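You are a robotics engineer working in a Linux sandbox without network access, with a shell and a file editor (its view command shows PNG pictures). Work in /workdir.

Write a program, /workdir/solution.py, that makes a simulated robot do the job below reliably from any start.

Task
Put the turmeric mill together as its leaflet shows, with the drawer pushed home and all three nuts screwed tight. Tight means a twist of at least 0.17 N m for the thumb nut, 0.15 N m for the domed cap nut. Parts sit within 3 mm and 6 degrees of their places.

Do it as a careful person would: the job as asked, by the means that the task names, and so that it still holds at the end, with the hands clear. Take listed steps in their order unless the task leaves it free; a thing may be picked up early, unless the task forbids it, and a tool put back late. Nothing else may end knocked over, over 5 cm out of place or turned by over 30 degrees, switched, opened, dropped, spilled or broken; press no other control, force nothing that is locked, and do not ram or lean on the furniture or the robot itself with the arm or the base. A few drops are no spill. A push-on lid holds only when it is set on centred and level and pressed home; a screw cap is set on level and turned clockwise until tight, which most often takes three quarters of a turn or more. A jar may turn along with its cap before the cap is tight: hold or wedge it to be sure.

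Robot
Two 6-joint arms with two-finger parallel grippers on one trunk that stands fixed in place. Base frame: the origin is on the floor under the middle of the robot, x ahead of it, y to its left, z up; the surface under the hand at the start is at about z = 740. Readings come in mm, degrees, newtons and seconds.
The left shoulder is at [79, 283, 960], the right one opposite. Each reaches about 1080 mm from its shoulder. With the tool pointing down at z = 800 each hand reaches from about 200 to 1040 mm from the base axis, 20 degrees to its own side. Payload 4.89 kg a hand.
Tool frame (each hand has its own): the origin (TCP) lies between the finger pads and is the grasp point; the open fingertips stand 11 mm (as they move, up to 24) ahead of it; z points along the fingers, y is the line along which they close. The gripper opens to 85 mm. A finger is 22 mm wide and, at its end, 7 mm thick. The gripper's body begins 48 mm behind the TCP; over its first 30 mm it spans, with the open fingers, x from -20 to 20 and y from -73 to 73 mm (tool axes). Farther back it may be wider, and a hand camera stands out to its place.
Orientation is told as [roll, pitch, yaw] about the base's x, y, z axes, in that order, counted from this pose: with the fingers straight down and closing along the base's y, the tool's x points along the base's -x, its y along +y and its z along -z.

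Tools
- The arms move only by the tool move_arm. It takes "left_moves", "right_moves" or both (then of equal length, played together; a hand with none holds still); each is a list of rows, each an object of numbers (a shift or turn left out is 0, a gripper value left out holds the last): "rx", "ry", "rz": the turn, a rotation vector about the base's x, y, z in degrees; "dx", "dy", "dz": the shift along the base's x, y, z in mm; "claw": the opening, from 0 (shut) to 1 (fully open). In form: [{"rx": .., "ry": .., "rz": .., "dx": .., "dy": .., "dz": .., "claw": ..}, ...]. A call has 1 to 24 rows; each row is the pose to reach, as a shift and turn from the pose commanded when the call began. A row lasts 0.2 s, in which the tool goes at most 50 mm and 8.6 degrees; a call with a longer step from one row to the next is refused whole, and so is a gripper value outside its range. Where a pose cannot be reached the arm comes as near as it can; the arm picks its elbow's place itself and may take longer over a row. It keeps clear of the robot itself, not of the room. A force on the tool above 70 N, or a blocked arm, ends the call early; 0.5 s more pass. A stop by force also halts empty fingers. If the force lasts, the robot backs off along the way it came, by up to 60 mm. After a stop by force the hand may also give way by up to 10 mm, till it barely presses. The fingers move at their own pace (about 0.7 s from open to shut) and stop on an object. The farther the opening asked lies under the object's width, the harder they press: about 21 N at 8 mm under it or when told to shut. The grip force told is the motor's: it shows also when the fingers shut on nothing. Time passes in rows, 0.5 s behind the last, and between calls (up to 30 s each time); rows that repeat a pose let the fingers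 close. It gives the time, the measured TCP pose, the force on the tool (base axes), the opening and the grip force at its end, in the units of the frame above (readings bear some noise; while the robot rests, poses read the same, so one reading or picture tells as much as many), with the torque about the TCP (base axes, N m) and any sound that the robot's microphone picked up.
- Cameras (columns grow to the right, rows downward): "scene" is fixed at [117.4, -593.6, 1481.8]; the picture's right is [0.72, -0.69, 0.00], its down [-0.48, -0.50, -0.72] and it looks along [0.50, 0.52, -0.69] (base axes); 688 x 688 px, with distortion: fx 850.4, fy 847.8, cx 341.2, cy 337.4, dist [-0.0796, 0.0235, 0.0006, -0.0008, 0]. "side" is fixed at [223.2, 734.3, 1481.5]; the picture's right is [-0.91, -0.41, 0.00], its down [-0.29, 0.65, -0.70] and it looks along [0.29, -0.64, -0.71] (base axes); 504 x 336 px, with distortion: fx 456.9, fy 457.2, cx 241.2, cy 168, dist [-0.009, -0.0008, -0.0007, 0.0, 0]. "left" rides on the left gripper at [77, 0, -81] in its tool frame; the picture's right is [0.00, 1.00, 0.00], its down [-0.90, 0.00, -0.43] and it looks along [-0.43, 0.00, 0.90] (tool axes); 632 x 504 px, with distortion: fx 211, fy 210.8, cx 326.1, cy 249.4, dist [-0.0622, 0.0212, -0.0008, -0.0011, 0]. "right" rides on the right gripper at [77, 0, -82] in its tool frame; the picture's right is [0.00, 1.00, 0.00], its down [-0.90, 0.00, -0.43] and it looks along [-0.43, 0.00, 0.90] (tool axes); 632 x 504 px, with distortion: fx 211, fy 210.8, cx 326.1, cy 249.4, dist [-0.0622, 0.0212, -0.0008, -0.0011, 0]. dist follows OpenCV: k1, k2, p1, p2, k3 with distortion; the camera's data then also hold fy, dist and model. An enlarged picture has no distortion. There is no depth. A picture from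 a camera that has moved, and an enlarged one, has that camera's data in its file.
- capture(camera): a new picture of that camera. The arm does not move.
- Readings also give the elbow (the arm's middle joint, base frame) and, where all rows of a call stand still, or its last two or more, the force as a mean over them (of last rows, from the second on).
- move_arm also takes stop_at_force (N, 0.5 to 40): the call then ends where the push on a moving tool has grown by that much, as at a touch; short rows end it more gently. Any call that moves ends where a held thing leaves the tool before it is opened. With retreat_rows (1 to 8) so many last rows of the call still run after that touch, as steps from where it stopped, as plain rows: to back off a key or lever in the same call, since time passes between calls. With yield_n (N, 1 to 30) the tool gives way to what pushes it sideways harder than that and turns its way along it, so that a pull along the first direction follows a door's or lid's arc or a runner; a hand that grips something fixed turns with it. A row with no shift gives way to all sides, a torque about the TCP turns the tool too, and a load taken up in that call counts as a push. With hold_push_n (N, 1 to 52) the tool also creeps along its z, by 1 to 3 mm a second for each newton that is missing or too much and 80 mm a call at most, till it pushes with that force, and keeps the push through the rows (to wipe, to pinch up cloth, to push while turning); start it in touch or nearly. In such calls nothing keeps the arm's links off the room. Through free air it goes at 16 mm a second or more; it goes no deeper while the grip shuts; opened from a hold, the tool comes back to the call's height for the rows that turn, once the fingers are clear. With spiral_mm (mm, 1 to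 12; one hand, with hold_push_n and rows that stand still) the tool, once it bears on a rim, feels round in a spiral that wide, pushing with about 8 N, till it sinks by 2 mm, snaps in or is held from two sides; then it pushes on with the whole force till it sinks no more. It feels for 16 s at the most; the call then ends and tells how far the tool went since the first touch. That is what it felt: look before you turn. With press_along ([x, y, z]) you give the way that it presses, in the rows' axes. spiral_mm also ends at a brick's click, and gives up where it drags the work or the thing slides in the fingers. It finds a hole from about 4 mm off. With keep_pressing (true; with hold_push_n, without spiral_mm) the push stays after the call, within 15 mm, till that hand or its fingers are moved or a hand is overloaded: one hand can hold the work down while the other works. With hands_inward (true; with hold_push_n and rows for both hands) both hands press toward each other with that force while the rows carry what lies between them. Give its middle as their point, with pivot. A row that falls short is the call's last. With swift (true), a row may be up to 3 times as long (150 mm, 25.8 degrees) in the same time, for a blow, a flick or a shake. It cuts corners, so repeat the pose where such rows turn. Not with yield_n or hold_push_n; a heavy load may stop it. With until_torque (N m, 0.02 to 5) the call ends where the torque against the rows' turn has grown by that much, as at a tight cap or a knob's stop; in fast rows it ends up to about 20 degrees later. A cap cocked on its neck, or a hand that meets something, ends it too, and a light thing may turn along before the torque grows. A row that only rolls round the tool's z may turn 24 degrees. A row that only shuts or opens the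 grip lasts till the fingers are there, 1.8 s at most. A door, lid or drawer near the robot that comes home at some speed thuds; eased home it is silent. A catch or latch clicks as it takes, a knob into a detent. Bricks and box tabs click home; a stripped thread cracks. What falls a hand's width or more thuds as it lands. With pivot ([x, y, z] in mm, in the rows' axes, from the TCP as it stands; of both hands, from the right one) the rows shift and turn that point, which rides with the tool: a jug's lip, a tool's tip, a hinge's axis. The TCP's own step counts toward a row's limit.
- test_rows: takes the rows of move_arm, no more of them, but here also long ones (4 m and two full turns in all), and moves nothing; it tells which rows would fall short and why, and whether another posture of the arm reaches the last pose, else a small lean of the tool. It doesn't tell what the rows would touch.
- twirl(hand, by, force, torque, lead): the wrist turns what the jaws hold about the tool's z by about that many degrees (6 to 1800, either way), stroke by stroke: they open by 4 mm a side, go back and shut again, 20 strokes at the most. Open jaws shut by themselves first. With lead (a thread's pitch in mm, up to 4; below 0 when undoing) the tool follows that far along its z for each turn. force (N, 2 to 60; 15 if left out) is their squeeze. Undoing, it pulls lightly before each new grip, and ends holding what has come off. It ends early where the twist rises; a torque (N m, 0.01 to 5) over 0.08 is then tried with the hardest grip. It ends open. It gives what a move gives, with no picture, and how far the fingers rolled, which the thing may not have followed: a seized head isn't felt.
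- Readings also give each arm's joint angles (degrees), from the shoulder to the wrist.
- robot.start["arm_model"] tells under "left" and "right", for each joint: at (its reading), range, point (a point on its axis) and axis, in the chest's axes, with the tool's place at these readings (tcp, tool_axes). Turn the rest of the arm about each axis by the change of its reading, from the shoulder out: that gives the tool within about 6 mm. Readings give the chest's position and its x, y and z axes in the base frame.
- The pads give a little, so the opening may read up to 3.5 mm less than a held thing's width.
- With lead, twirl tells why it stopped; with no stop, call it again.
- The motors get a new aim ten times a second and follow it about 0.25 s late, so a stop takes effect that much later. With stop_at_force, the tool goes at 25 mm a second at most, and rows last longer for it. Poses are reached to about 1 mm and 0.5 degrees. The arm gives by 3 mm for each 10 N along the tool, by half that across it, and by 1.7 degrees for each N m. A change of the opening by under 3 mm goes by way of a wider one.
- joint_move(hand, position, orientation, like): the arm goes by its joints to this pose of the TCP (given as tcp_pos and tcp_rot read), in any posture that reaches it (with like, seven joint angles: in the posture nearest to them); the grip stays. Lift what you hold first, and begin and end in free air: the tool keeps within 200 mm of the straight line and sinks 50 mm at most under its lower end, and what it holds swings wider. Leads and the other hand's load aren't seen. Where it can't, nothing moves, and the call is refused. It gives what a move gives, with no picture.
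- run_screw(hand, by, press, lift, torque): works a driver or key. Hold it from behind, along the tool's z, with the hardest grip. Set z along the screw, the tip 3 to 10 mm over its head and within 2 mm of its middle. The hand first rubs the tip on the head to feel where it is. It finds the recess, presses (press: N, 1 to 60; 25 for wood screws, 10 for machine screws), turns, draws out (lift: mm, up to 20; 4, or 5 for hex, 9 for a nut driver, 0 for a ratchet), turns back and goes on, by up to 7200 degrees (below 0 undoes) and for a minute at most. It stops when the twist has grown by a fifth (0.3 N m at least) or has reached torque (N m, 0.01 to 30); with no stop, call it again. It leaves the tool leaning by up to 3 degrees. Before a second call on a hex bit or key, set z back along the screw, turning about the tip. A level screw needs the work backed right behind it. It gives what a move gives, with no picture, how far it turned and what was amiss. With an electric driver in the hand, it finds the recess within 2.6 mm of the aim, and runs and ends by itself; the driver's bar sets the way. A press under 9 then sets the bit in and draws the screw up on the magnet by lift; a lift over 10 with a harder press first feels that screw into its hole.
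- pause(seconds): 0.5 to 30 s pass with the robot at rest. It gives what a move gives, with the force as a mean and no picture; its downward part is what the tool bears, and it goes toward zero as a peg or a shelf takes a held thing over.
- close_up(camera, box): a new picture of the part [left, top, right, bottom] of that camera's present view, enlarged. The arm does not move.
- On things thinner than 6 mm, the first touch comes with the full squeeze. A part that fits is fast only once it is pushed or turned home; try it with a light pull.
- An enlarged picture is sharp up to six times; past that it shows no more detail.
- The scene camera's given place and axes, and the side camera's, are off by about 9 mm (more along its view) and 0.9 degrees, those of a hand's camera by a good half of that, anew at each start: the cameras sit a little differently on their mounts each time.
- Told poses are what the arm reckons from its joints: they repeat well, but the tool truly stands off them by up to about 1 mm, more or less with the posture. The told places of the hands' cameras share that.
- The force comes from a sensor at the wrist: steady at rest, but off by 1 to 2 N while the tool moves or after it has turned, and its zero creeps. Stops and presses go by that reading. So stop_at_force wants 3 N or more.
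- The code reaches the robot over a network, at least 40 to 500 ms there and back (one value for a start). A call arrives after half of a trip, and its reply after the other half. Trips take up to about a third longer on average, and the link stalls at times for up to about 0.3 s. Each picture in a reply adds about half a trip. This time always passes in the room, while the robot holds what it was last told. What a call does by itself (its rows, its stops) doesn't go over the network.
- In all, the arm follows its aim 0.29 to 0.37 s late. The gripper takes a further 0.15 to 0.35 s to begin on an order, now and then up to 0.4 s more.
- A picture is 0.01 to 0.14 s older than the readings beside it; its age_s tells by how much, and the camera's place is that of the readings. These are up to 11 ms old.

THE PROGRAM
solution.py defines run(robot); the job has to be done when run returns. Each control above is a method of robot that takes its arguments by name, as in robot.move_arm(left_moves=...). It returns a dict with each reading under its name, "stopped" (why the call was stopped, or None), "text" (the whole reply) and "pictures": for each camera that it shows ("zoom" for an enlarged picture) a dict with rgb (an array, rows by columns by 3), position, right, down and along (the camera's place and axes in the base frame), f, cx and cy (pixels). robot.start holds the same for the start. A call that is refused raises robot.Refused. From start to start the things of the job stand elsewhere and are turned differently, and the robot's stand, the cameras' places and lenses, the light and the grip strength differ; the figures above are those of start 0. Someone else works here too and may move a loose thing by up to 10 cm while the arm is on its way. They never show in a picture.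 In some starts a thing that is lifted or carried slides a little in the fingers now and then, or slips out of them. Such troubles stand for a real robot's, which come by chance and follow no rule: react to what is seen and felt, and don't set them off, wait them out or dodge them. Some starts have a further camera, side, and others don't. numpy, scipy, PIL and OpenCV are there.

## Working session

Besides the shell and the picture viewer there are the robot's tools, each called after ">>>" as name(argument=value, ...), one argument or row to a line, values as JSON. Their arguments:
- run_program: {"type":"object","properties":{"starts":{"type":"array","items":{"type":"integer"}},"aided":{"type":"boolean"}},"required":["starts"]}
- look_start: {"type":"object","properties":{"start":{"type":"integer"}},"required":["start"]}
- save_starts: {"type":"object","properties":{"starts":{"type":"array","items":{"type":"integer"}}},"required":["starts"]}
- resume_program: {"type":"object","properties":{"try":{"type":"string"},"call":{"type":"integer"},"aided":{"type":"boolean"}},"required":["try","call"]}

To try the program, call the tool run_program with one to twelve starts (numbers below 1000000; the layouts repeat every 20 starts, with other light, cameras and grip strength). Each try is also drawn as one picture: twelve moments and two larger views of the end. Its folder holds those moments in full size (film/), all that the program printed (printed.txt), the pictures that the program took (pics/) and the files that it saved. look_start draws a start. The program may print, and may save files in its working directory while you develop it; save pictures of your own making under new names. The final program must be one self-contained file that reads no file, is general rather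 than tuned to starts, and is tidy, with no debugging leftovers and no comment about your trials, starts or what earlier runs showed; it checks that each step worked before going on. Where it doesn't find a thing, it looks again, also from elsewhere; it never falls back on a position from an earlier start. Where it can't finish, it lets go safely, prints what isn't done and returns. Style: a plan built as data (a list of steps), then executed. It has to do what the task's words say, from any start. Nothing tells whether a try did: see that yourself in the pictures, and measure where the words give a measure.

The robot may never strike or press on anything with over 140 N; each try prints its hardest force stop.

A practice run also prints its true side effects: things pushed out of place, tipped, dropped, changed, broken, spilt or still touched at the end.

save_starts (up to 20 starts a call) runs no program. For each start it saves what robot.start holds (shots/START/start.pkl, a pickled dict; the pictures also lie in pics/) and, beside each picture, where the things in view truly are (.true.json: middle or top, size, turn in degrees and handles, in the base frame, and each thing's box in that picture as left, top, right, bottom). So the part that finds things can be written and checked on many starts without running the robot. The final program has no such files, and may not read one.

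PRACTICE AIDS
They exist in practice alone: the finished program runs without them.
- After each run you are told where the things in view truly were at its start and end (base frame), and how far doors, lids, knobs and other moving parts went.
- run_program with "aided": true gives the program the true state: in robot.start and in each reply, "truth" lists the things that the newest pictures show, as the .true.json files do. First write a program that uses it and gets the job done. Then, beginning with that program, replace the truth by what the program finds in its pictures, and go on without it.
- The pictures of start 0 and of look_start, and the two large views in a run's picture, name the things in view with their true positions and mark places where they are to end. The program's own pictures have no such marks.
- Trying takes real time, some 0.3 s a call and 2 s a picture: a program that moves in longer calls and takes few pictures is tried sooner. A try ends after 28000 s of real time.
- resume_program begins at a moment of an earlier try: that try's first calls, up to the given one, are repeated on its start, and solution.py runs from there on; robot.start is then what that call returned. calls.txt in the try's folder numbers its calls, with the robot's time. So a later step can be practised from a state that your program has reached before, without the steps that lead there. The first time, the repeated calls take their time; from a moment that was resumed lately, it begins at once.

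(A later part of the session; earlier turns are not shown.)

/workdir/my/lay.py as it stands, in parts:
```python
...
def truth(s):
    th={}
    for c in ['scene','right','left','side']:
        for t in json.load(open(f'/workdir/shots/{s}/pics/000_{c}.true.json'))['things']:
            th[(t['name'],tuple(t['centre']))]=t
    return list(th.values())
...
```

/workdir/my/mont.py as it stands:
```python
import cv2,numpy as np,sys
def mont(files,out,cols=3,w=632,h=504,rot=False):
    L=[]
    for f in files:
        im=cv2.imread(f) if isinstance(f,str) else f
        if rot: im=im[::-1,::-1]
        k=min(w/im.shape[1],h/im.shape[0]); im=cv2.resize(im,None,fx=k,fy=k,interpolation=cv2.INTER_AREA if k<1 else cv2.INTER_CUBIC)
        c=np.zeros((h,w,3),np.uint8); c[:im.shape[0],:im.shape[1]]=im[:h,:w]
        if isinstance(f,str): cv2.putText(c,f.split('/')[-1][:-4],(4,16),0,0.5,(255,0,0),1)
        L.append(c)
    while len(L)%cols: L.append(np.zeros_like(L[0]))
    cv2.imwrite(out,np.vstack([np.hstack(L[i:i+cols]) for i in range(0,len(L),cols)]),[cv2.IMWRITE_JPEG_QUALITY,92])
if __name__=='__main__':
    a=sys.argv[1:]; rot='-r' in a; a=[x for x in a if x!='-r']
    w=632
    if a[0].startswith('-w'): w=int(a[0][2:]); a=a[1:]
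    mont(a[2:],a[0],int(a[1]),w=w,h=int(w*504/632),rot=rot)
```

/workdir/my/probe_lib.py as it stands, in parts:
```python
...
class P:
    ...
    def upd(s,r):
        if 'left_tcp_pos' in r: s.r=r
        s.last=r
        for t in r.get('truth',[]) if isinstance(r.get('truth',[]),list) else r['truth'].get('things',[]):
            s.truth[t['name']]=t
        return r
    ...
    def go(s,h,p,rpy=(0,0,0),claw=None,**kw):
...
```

View /workdir/my/a.jpg

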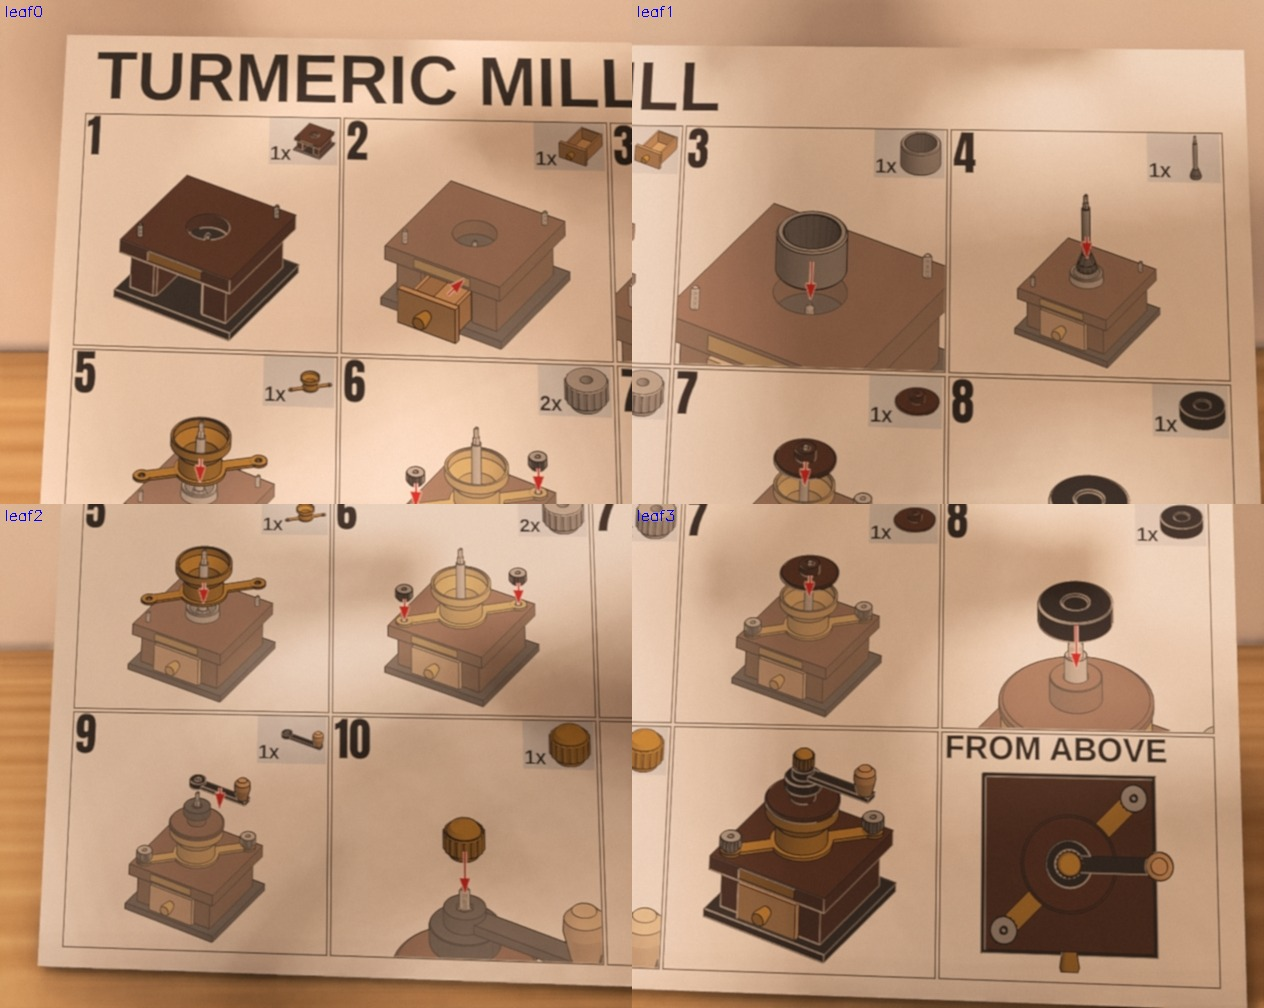

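```bash
cd /workdir/runs/003_start0; python3 ../../my/mont.py -r ../../my/a.jpg 3 box_top.png box_front.png hop_top.png hop_side.png crank_top.png crank_side.png;  python3 ../../my/mont.py -r ../../my/b.jpg 3 shaft_side.png shaft_up.png shaft_low.png shaft_top.png drawer_top.png drawer_side.png; python3 ../../my/mont.py -r -w480 ../../my/c.jpg 3 nut_top.png nut_side.png cap_side.png lid_top.png lid_side.png burr_top.png burr_side.png collar_top.png collar_side.png; head -c 1500 printed.txt
```

```text
[{'name': 'mill box', 'centre': [568.0, -17.0, 787.0], 'size': [150.0, 150.0, 94.0], 'yaw': -97.0, 'tilt': 0, 'foot_top_z': [740.0, 834.0]}, {'name': 'mill drawer', 'centre': [603.0, 161.0, 761.0], 'size': [72.0, 112.0, 43.0], 'yaw': -9.0, 'tilt': 0, 'foot_top_z': [740.0, 783.0]}, {'name': 'ring burr', 'centre': [437.0, 213.0, 755.0], 'size': [48.0, 48.0, 30.0], 'yaw': 56.0, 'tilt': 0, 'foot_top_z': [740.0, 770.0]}, {'name': 'burr shaft', 'centre': [729.0, 121.0, 803.0], 'size': [30.0, 28.0, 126.0], 'yaw': -95.0, 'tilt': 0, 'foot_top_z': [740.0, 866.0]}, {'name': 'mill hopper', 'centre': [541.0, -196.0, 766.0], 'size': [135.0, 135.0, 52.0], 'yaw': -96.0, 'tilt': 0, 'foot_top_z': [740.0, 792.0]}, {'name': 'hopper lid', 'centre': [547.0, 312.0, 753.0], 'size': [82.0, 82.0, 26.0], 'yaw': 160.0, 'tilt': 0, 'foot_top_z': [740.0, 766.0]}, {'name': 'grind collar', 'centre': [708.0, 204.0, 746.0], 'size': [40.0, 38.0, 13.0], 'yaw': -127.0, 'tilt': 0, 'foot_top_z': [740.0, 753.0]}, {'name': 'mill crank', 'centre': [701.0, -150.0, 758.0], 'size': [101.0, 24.0, 37.0], 'yaw': 114.0, 'tilt': 0, 'foot_top_z': [740.0, 777.0]}, {'name': 'thumb nut', 'centre': [357.0, -22.0, 748.0], 'size': [24.0, 23.0, 16.0], 'yaw': 46.0, 'tilt': 0, 'foot_top_z': [740.0, 756.0]}, {'name': 'thumb nut', 'centre':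 [415.0, -140.0, 748.0], 'size': [24.0, 23.0, 16.0], 'yaw': 44.0, 'tilt': 0, 'foot_top_z': [740.0, 756.0]}, {'name': 'domed cap nut', 'centre': [446.0, 17.0, 750.0], 'size': [24.0, 23.0, 21.0], 'yaw': 
```

View /workdir/my/a.jpg

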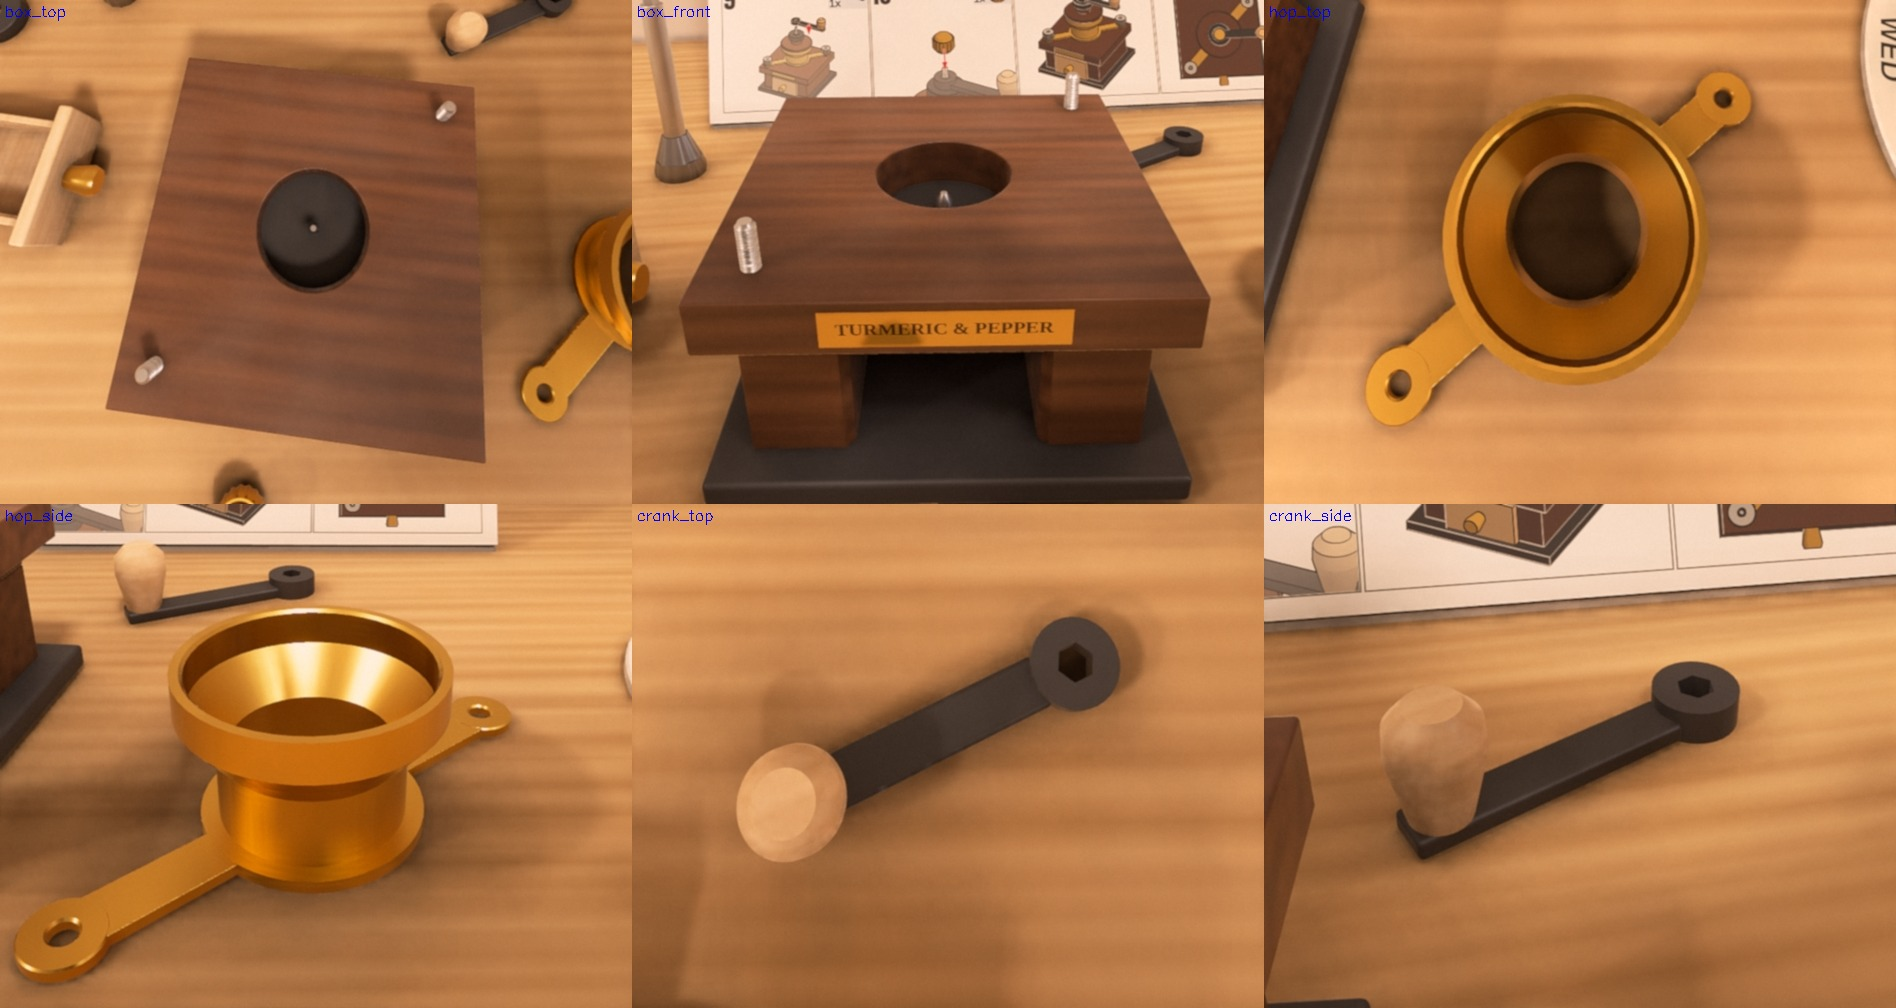

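View /workdir/my/b.jpg

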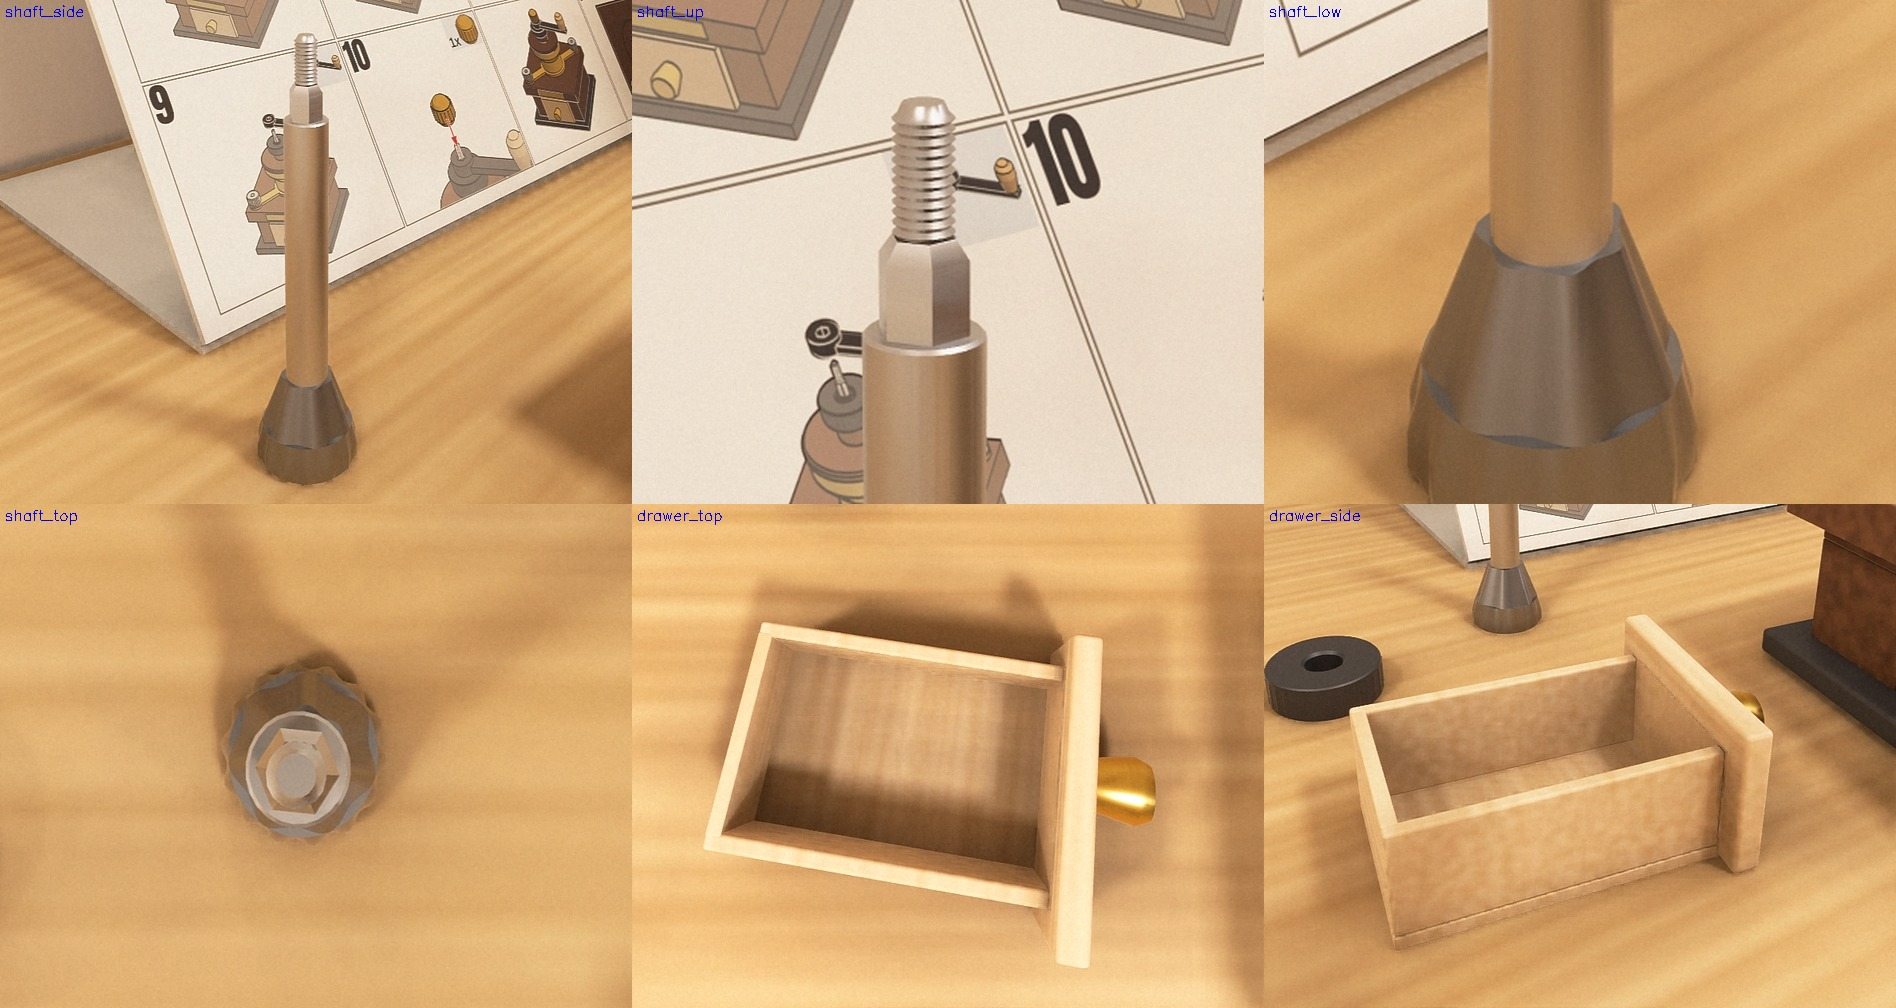

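View /workdir/my/c.jpg

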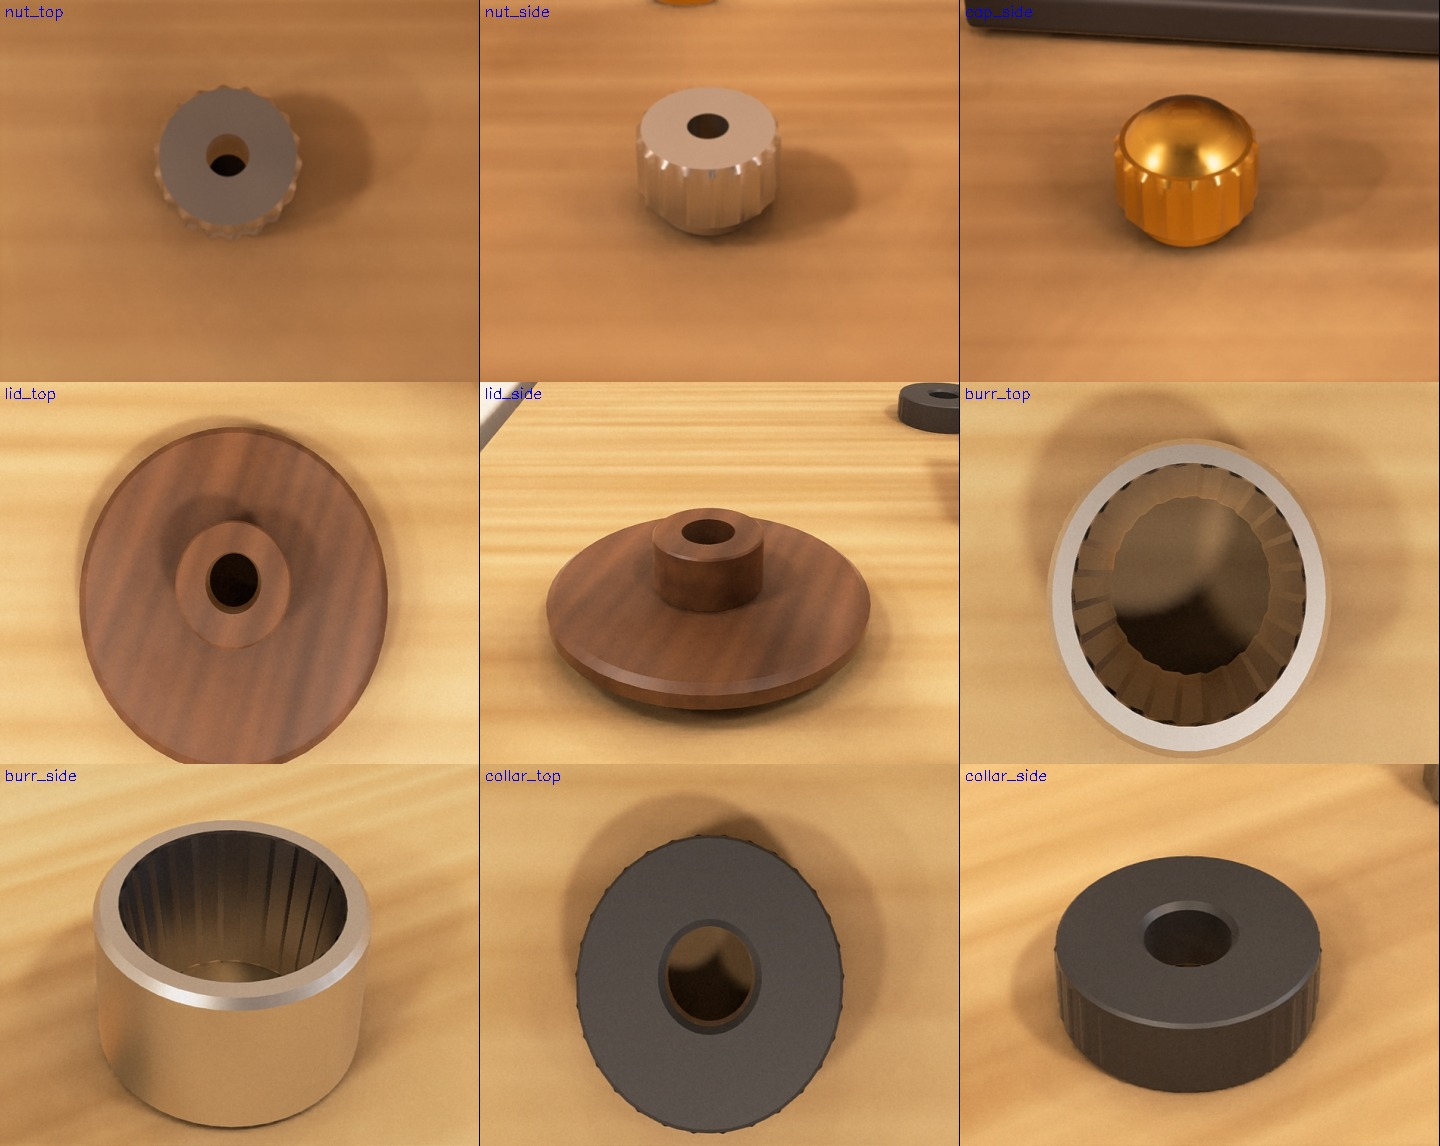

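View /workdir/runs/003_start0/film.png

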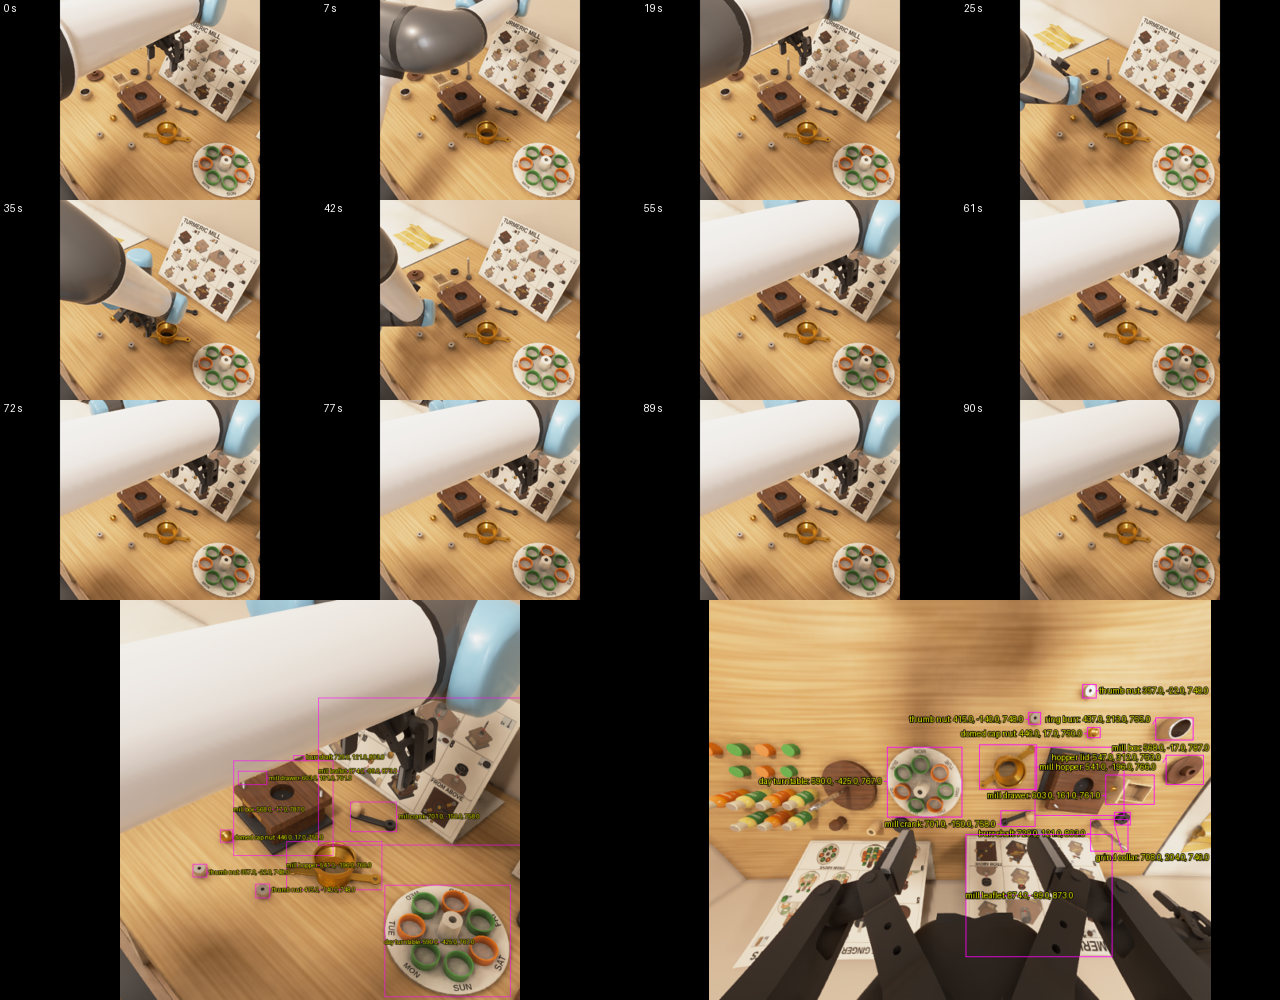

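```bash
cd /workdir
cat my/probe_lib.py > solution.py; cat >> solution.py <<'E'
def run(robot):
    s=P(robot)
    def shot(h,name):
        r=s.upd(robot.capture(camera=h)); s.log.append((name,r['pictures'][h],s.r[h+'_tcp_pos'],s.r[h+'_tcp_rot'],s.r[h+'_width'],s.r[h+'_joint angles']))
    def zb(h,name,box):
        r=s.upd(robot.close_up(camera=h,box=box)); s.log.append((name,r['pictures']['zoom'],s.r[h+'_tcp_pos'],s.r[h+'_tcp_rot'],s.r[h+'_width'],s.r[h+'_joint angles']))
        cv2.imwrite(name+'.png',r['pictures']['zoom']['rgb'][:,:,::-1]); print(name,r['text'],r['pictures']['zoom']['f'],r['pictures']['zoom']['cx'],r['pictures']['zoom']['cy'])
    for h,o,park in (('right','left',[450,520,1100]),('left','right',[450,-520,1100])):
        s.go(o,park)
        s.go(h,[568,-17,980])
        k=0
        for z,yaws in ((980,(0,-60,-120)),(900,(-120,-60,0,60,120)),(980,(120,60,0))):
            for yw in yaws:
                s.go(h,[568,-17,z],(0,0,yw)); s.upd(robot.pause(seconds=0.5)); print('   ',s.r[h+'_tcp_pos'],s.r[h+'_tcp_rot'])
                shot(h,f'{h}_w{k}'); zb(h,f'{h}_z{k}',[176,60,476,300]); k+=1
        for p,rpy in (([500,-17,930],(0,-30,0)),([568,-100,950],(25,0,0)),([568,60,950],(-25,0,0)),([680,-17,950],(0,20,0))):
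            s.go(h,p,rpy); s.upd(robot.pause(seconds=0.5)); shot(h,f'{h}_w{k}'); zb(h,f'{h}_z{k}',[176,60,476,300]); k+=1
        s.go(h,[380,-250 if h=='right' else 330,860])
        for c in (1,0.5,0.0):
            s.upd(robot.move_arm(**{h+'_moves':[{'claw':c}]*4})); print(s.r[h+'_width'])
            shot(h,f'{h}_fw{c}'); zb(h,f'{h}_f{c}',[186,230,466,454])
        s.go(h,[400,-300 if h=='right' else 330,1000],claw=1)
    pickle.dump(s.log,open('log.pkl','wb'))
E
```

```text
(no output)
```

>>> run_program(
  starts=[0],
)

```text
start 0: the program ran to its end; ended at 187 s after 146 calls; force stops 0; side effects: none; picture: runs/004_start0/film.png
truly, at the start (base frame, mm): mill box middle [568.0, -17.0, 787.0], turned -97.0 degrees; mill drawer middle [603.0, 161.0, 761.0], turned -9.0 degrees; ring burr middle [437.0, 213.0, 755.0], turned 56.0 degrees; burr shaft middle [729.0, 121.0, 803.0], turned -95.0 degrees; mill hopper middle [541.0, -196.0, 766.0], turned -96.0 degrees; hopper lid middle [547.0, 312.0, 753.0], turned 160.0 degrees; grind collar middle [708.0, 204.0, 746.0], turned -127.0 degrees; mill crank middle [701.0, -150.0, 758.0], turned 114.0 degrees; thumb nut middle [357.0, -22.0, 748.0], turned 46.0 degrees; thumb nut middle [415.0, -140.0, 748.0], turned 44.0 degrees; domed cap nut middle [446.0, 17.0, 750.0], turned -54.0 degrees; compress cloth middle [773.0, 625.0, 749.0], its own corners [[662.0, 769.0, 741.0], [856.0, 767.0, 744.0], [868.0, 497.0, 741.0], [669.0, 489.0, 741.0]], 45% lying open; day turntable middle [590.0, -425.0, 767.0], turned -90.0 degrees; mill leaflet middle [874.0, -99.0, 873.0], turned -92.0 degrees
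truly, at the end (base frame, mm): mill box middle [568.0, -17.0, 787.0], turned -97.0 degrees; mill drawer middle [603.0, 161.0, 761.0], turned -9.0 degrees; ring burr middle [437.0, 213.0, 755.0], turned 56.0 degrees; burr shaft middle [729.0, 121.0, 803.0], turned -95.0 degrees; mill hopper middle [541.0, -196.0, 766.0], turned -96.0 degrees; hopper lid middle [547.0, 312.0, 753.0], turned 160.0 degrees; grind collar middle [708.0, 204.0, 746.0], turned -127.0 degrees; mill crank middle [701.0, -150.0, 758.0], turned 114.0 degrees; thumb nut middle [357.0, -22.0, 748.0], turned 46.0 degrees; thumb nut middle [415.0, -140.0, 748.0], turned 44.0 degrees; domed cap nut middle [446.0, 17.0, 750.0], turned -54.0 degrees; day turntable middle [590.0, -425.0, 767.0], turned -90.0 degrees; carousel foot middle [590.0, -640.0, 815.0], turned -90.0 degrees; column sleeve middle [722.0, -592.0, 764.0], turned -90.0 degrees; ginger shot bottle middle [615.0, -768.0, 782.0], turned -99.0 degrees; bearing ring middle [725.0, -515.0, 746.0], turned -90.0 degrees
own 424.1 314.9 398.8
go left [568 -17 900] (0, 0, 0) -> [567.7, -17.1, 899.8] [0.2, 0.1, 0.2] [-0.3, 0.2, 0.2] 85.3 None
    [567.7, -17.1, 899.9] [0.1, 0.1, 0.1]
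left_z5 2.01 times; it has an f, cx and cy of its own 424.1 314.9 398.8
go left [568 -17 900] (0, 0, 60) -> [568.2, -16.9, 900.7] [-0.1, -0.1, 59.9] [-1.7, -0.7, -0.1] 85.3 None
    [568.2, -16.9, 900.7] [-0.1, -0.1, 59.8]
left_z6 2.01 times; it has an f, cx and cy of its own 424.1 314.9 398.8
go left [568 -17 900] (0, 0, 120) -> [568.4, -16.9, 899.8] [0.0, -0.1, 120.0] [-2.8, -1.5, -0.2] 85.3 None
    [568.4, -16.9, 899.8] [-0.1, -0.1, 119.9]
left_z7 2.01 times; it has an f, cx and cy of its own 424.1 314.9 398.8
go left [568 -17 980] (0, 0, 120) -> [567.9, -16.7, 979.9] [0.3, 0.2, 120.4] [-2.8, -1.5, -0.7] 85.3 None
    [568.0, -16.9, 980.0] [0.3, 0.2, 120.4]
left_z8 2.01 times; it has an f, cx and cy of its own 424.1 314.9 398.8
go left [568 -17 980] (0, 0, 60) -> [567.8, -17.1, 979.9] [-0.2, -0.1, 59.7] [-1.6, -0.8, -0.2] 85.3 None
    [567.7, -17.1, 979.9] [-0.2, -0.1, 59.8]
left_z9 2.01 times; it has an f, cx and cy of its own 424.1 314.9 398.8
go left [568 -17 980] (0, 0, 0) -> [567.5, -17.2, 979.8] [-0.2, 0.0, -0.1] [-0.1, 0.2, -0.3] 85.3 None
    [567.5, -17.1, 979.9] [-0.2, 0.0, 0.1]
left_z10 2.01 times; it has an f, cx and cy of its own 424.1 314.9 398.8
go left [500 -17 930] (0, -30, 0) -> [500.2, -16.8, 929.7] [0.2, -30.0, -0.1] [-0.4, 1.0, 0.4] 85.3 None
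left_z11 2.01 times; it has an f, cx and cy of its own 424.1 314.9 398.8
go left [ 568 -100  950] (25, 0, 0) -> [568.1, -99.9, 950.0] [25.1, -0.1, -0.2] [-0.8, 0.1, 1.1] 85.3 None
left_z12 2.01 times; it has an f, cx and cy of its own 424.1 314.9 398.8
go left [568  60 950] (-25, 0, 0) -> [568.0, 58.9, 950.5] [-25.2, 0.1, 0.0] [-0.3, -0.1, -1.1] 85.3 None
left_z13 2.01 times; it has an f, cx and cy of its own 424.1 314.9 398.8
go left [680 -17 950] (0, 20, 0) -> [679.7, -16.3, 950.4] [0.0, 20.1, -0.1] [-0.1, -0.4, -0.3] 85.3 None
left_z14 2.01 times; it has an f, cx and cy of its own 424.1 314.9 398.8
go left [380 330 860] (0, 0, 0) -> [379.9, 329.9, 860.4] [0.3, -0.3, 0.1] [-0.2, -0.3, 0.4] 85.3 None
85.3
left_f1 2.14 times; it has an f, cx and cy of its own 452.0 314.9 42.5
42.9
left_f0.5 2.14 times; it has an f, cx and cy of its own 452.0 314.9 42.5
0.0
left_f0.0 2.14 times; it has an f, cx and cy of its own 452.0 314.9 42.5
go left [ 400  330 1000] (0, 0, 0) -> [399.2, 330.1, 999.9] [-0.3, -0.2, 0.1] [-0.6, 0.4, 0.3] 85.3 None
```

```bash
cd /workdir/runs/004_start0; python3 ../../my/mont.py ../../my/a.jpg 3 right_f1.png right_f0.5.png right_f0.0.png left_f1.png left_z4.png left_z0.png; cat pics/*_zoom.json | head -c 900; python3 -c "
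import pickle,numpy as np
from scipy.spatial.transform import Rotation as Rot
R0=np.diag([-1.,1,-1])
for e in pickle.load(open('log.pkl','rb'))[:16]:
    n,z,p,r=e[:4]
    R=Rot.from_euler('xyz',r,degrees=True).as_matrix()@R0
    A=np.c_[z['right'],z['down'],z['along']]
    print(n,(R.T@(z['position']-p)).round(2),Rot.from_matrix(R.T@A).as_euler('zyx',degrees=True).round(2),z['age_s'])
"
```

```text
{"position": [491.0, -17.0, 1060.8], "right": [0.0005, 1.0, -0.0012], "down": [0.902, 0.0001, 0.4316], "along": [0.4316, -0.0013, -0.902], "f": 424.1, "cx": 314.9, "cy": 398.8, "age_s": 0.044}{"position": [528.8, 49.5, 1061.4], "right": [0.8659, 0.5003, 0.0001], "down": [0.4511, -0.7807, 0.4324], "along": [0.2164, -0.3744, -0.9017], "f": 424.1, "cx": 314.9, "cy": 398.8, "age_s": 0.04}{"position": [605.3, 49.9, 1061.4], "right": [0.8662, -0.4998, 0.0004], "down": [-0.4511, -0.7813, 0.4313], "along": [-0.2152, -0.3737, -0.9022], "f": 424.1, "cx": 314.9, "cy": 398.8, "age_s": 0.02}{"position": [606.3, 49.6, 980.6], "right": [0.8661, -0.4999, 0.0005], "down": [-0.4513, -0.7813, 0.4312], "along": [-0.2153, -0.3737, -0.9022], "f": 424.1, "cx": 314.9, "cy": 398.8, "age_s": 0.02}{"position": [529.4, 49.3, 981.1], "right": [0.8672, 0.4979, 0.0022], "down": [0.4491, -0.7841, 0.4282], "along": [0.2right_w0 [ 77.46   0.4  -80.94] [ 9.003e+01 -2.547e+01  8.000e-02] 0.045
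right_z0 [ 77.46   0.4  -80.94] [ 9.003e+01 -2.547e+01  8.000e-02] 0.044
right_w1 [ 77.4   -0.5  -81.34] [ 8.998e+01 -2.552e+01 -1.000e-02] 0.035
right_z1 [ 77.4   -0.5  -81.34] [ 8.998e+01 -2.552e+01 -1.000e-02] 0.04
right_w2 [ 76.8   -0.58 -81.1 ] [ 8.998e+01 -2.555e+01 -3.000e-02] 0.048
right_z2 [ 76.8   -0.58 -81.1 ] [ 8.999e+01 -2.555e+01 -3.000e-02] 0.02
right_w3 [ 76.63  -0.48 -80.7 ] [ 9.000e+01 -2.555e+01 -3.000e-02] 0.042
right_z3 [ 76.63  -0.48 -80.7 ] [ 9.000e+01 -2.555e+01 -3.000e-02] 0.02
right_w4 [ 77.1   -0.44 -80.83] [ 9.004e+01 -2.555e+01 -1.000e-02] 0.018
right_z4 [ 77.1   -0.44 -80.83] [ 9.004e+01 -2.555e+01 -1.000e-02] 0.03
right_w5 [ 77.58   0.11 -80.73] [ 9.001e+01 -2.557e+01 -1.000e-02] 0.022
right_z5 [ 77.58   0.11 -80.73] [ 9.001e+01 -2.557e+01 -1.000e-02] 0.044
right_w6 [ 77.27   0.55 -80.73] [ 8.997e+01 -2.547e+01  6.000e-02] 0.043
right_z6 [ 77.27   0.55 -80.73] [ 8.997e+01 -2.547e+01  6.000e-02] 0.041
right_w7 [ 76.55   0.44 -81.13] [ 90.02 -25.4   -0.  ] 0.019
right_z7 [ 76.55   0.44 -81.13] [ 90.02 -25.4   -0.  ] 0.028
```

View /workdir/my/a.jpg

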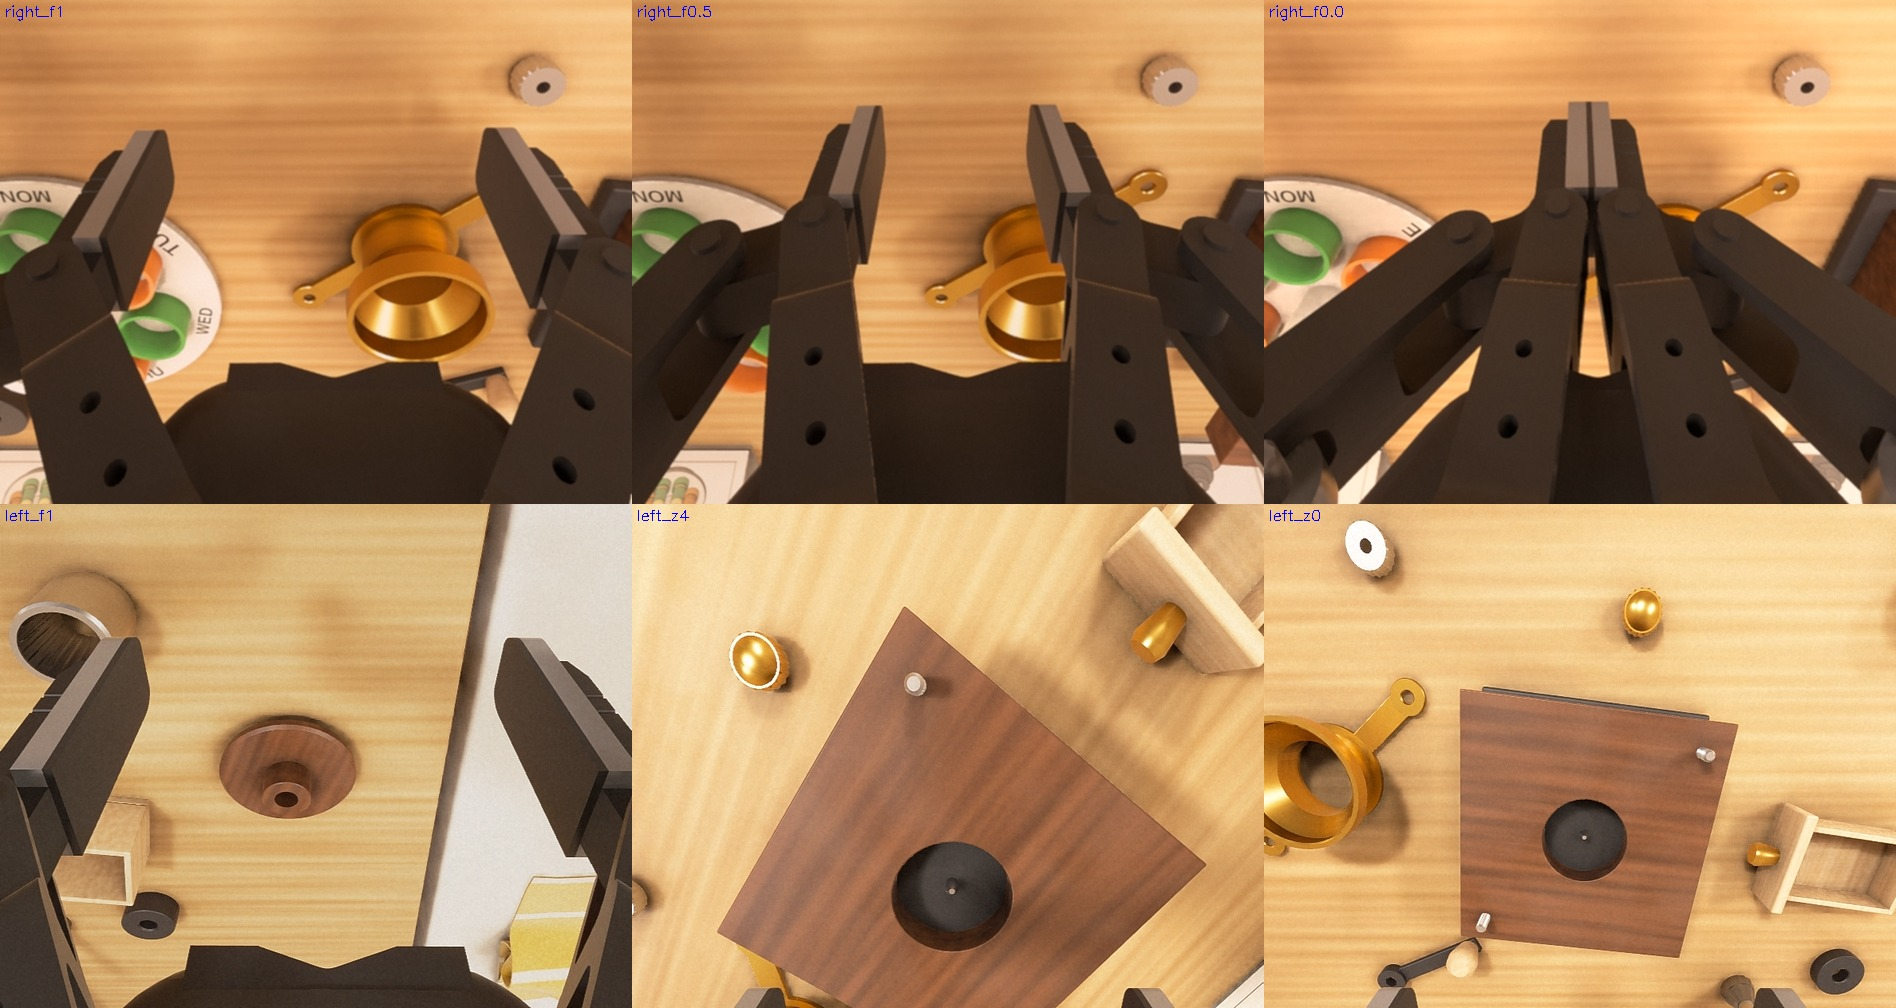

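```bash
cd /workdir; cat > my/vis0.py <<'E'
import numpy as np, cv2, pickle
from scipy.spatial.transform import Rotation as Rot
from scipy.optimize import least_squares
R0=np.diag([-1.,1,-1])
a=np.radians(25.5)
A0=np.array([[0,-np.cos(a),-np.sin(a)],[1,0,0],[0,-np.sin(a),np.cos(a)]])
C0=np.array([77,0,-81.])
class View:
    def __init__(s,e,mode=1):
        s.name,z,p,r=e[:4]; s.z=z
        s.rgb=z['rgb']; s.f=z['f']; s.c=np.array([z['cx'],z['cy']]); s.hand=s.name.split('_')[0]
        s.img=cv2.GaussianBlur(np.sqrt(s.rgb.astype(np.float32)/255),(0,0),0.8)
        A=np.c_[z['right'],z['down'],z['along']]; A=Rot.from_matrix(A).as_matrix()
        s.R=A@A0.T if mode else Rot.from_euler('xyz',r,degrees=True).as_matrix()@R0
        s.p=np.array(p) if mode<2 else z['position']-s.R@C0
    def cam(s,m):
        return s.p+s.R@(C0+m[:3]), s.R@A0@Rot.from_rotvec(m[3:6],degrees=True).as_matrix()
    def proj(s,P,m):
        c,A=s.cam(m); q=(P-c)@A; return q[...,:2]/q[...,2:]*s.f+s.c
    def ray(s,uv,m):
        c,A=s.cam(m); d=A@np.r_[(np.array(uv,float)-s.c)/s.f,1]; return c,d
    def plane(s,uv,z,m):
        c,d=s.ray(uv,m); return c+d*(z-c[2])/d[2]
    def edges(s,P,T,m,rad):
        uv=s.proj(P,m); t=s.proj(P+T*0.1,m)-uv; t/=np.linalg.norm(t,axis=1)[:,None]; n=np.c_[-t[:,1],t[:,0]]
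        k=np.arange(-rad,rad+.1,.5); pr=0
        for o in (-2,-1,0,1,2):
            g=(uv[:,None]+n[:,None]*k[None,:,None]+t[:,None]*o).astype(np.float32)
            pr=pr+cv2.remap(s.img,g[...,0],g[...,1],cv2.INTER_CUBIC,borderMode=cv2.BORDER_REPLICATE)/5
        d=np.linalg.norm(pr[:,2:]-pr[:,:-2],axis=2); i=d[:,1:-1].argmax(1)+1; r=np.arange(len(d))
        l,c,h=d[r,i-1],d[r,i],d[r,i+1]; off=k[i+1]+0.5*np.clip(0.5*(l-h)/np.minimum(l-2*c+h,-1e-9),-1,1)
        H,W=s.img.shape[:2]
        ok=(uv[:,0]>rad)&(uv[:,0]<W-rad)&(uv[:,1]>rad)&(uv[:,1]<H-rad)&(c>0.02)
        return uv+n*off[:,None],n,ok
def seg(a,b,n):
    a,b=np.array(a,float),np.array(b,float); t=(np.arange(n)+.5)/n
    return a+(b-a)*t[:,None],np.tile((b-a)/np.linalg.norm(b-a),(n,1))
def circ(r,z,n,c=(0,0)):
    t=np.arange(n)*2*np.pi/n
    return np.c_[c[0]+r*np.cos(t),c[1]+r*np.sin(t),np.full(n,z)],np.c_[-np.sin(t),np.cos(t),0*t]
def cat(L): return np.vstack([l[0] for l in L]),np.vstack([l[1] for l in L])
def Rz(d): return Rot.from_euler('z',d,degrees=True).as_matrix()
E
cat > my/cal0.py <<'E'
from vis0 import *
log=pickle.load(open('/workdir/runs/004_start0/log.pkl','rb'))
def model(x):
    h=x[10]; c=[(-h,-h,0),(h,-h,0),(h,h,0),(-h,h,0)]
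    P,T=cat([seg(c[i],c[(i+1)%4],30) for i in range(4)]+[circ(x[11],0,40)])
    R=Rz(x[9]); return P@R.T+x[6:9],T@R.T
out={}
for hand in ('right','left'):
  for mode in (0,1,2):
    V=[View(e,mode) for e in log if e[0].startswith(hand+'_z')]
    x=np.r_[np.zeros(6),568,-17,820,-97,75,25]
    for rad in (30,20,10,5,3,3):
        P,T=model(x); E=[v.edges(P,T,x,rad) for v in V]
        def res(x,each=False):
            P,_=model(x); r=[(((v.proj(P,x)-e[0])*e[1]).sum(1))[e[2]] for v,e in zip(V,E)]
            return r if each else np.concatenate(r)
        x=least_squares(res,x,loss='cauchy',f_scale=max(rad/8,.4)).x
    print(hand,mode,x.round(2),np.median(np.abs(res(x))).round(3)); print('   ',[round(float(np.median(np.abs(r))),2) for r in res(x,True)])
    out[hand,mode]=x
pickle.dump(out,open('cal0.pkl','wb'))
E
cd my; python3 -c "
import numpy as np; np.set_printoptions(suppress=True,linewidth=200); exec(open('cal0.py').read())"
```

```text
right 0 [  4.27  -2.33  -6.57  -0.09  -0.03   0.45 568.94 -17.88 817.5  -96.79  71.68  24.42] 0.266
    [0.17, 0.21, 0.24, 0.39, 0.18, 0.18, 0.36, 0.24, 0.22, 0.27, 0.25, 0.61, 0.56, 0.29, 0.21]
right 1 [  4.51  -2.32  -6.75  -0.14  -0.05   0.57 569.   -17.99 817.62 -96.91  71.72  24.43] 0.292
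    [0.27, 0.19, 0.3, 0.42, 0.24, 0.15, 0.33, 0.25, 0.27, 0.19, 0.15, 0.51, 0.48, 0.34, 0.32]
right 2 [  4.75  -2.82  -6.64  -0.15   0.08   0.43 568.52 -18.   817.12 -96.74  71.85  24.47] 0.318
    [0.3, 0.21, 0.31, 0.53, 0.31, 0.37, 0.24, 0.25, 0.44, 0.45, 0.19, 0.33, 0.28, 0.37, 0.35]
left 0 [ -4.37  -1.14   6.25   0.19  -0.2   -0.01 568.09 -17.15 816.53 -96.66  71.86  24.65] 0.209
    [0.34, 0.14, 0.25, 0.41, 0.16, 0.23, 0.16, 0.21, 0.23, 0.15, 0.1, 0.42, 0.63, 0.28, 0.1]
left 1 [ -4.51  -1.18   5.96   0.24  -0.19   0.05 568.13 -17.19 816.68 -96.71  71.89  24.66] 0.172
    [0.21, 0.16, 0.22, 0.32, 0.1, 0.24, 0.16, 0.17, 0.14, 0.1, 0.09, 0.4, 0.39, 0.24, 0.11]
left 2 [ -4.23  -1.23   6.09   0.23  -0.19   0.13 568.6  -17.36 816.9  -96.79  71.96  24.7 ] 0.197
    [0.09, 0.17, 0.43, 0.45, 0.14, 0.21, 0.13, 0.2, 0.13, 0.23, 0.12, 0.24, 0.49, 0.29, 0.15]
```

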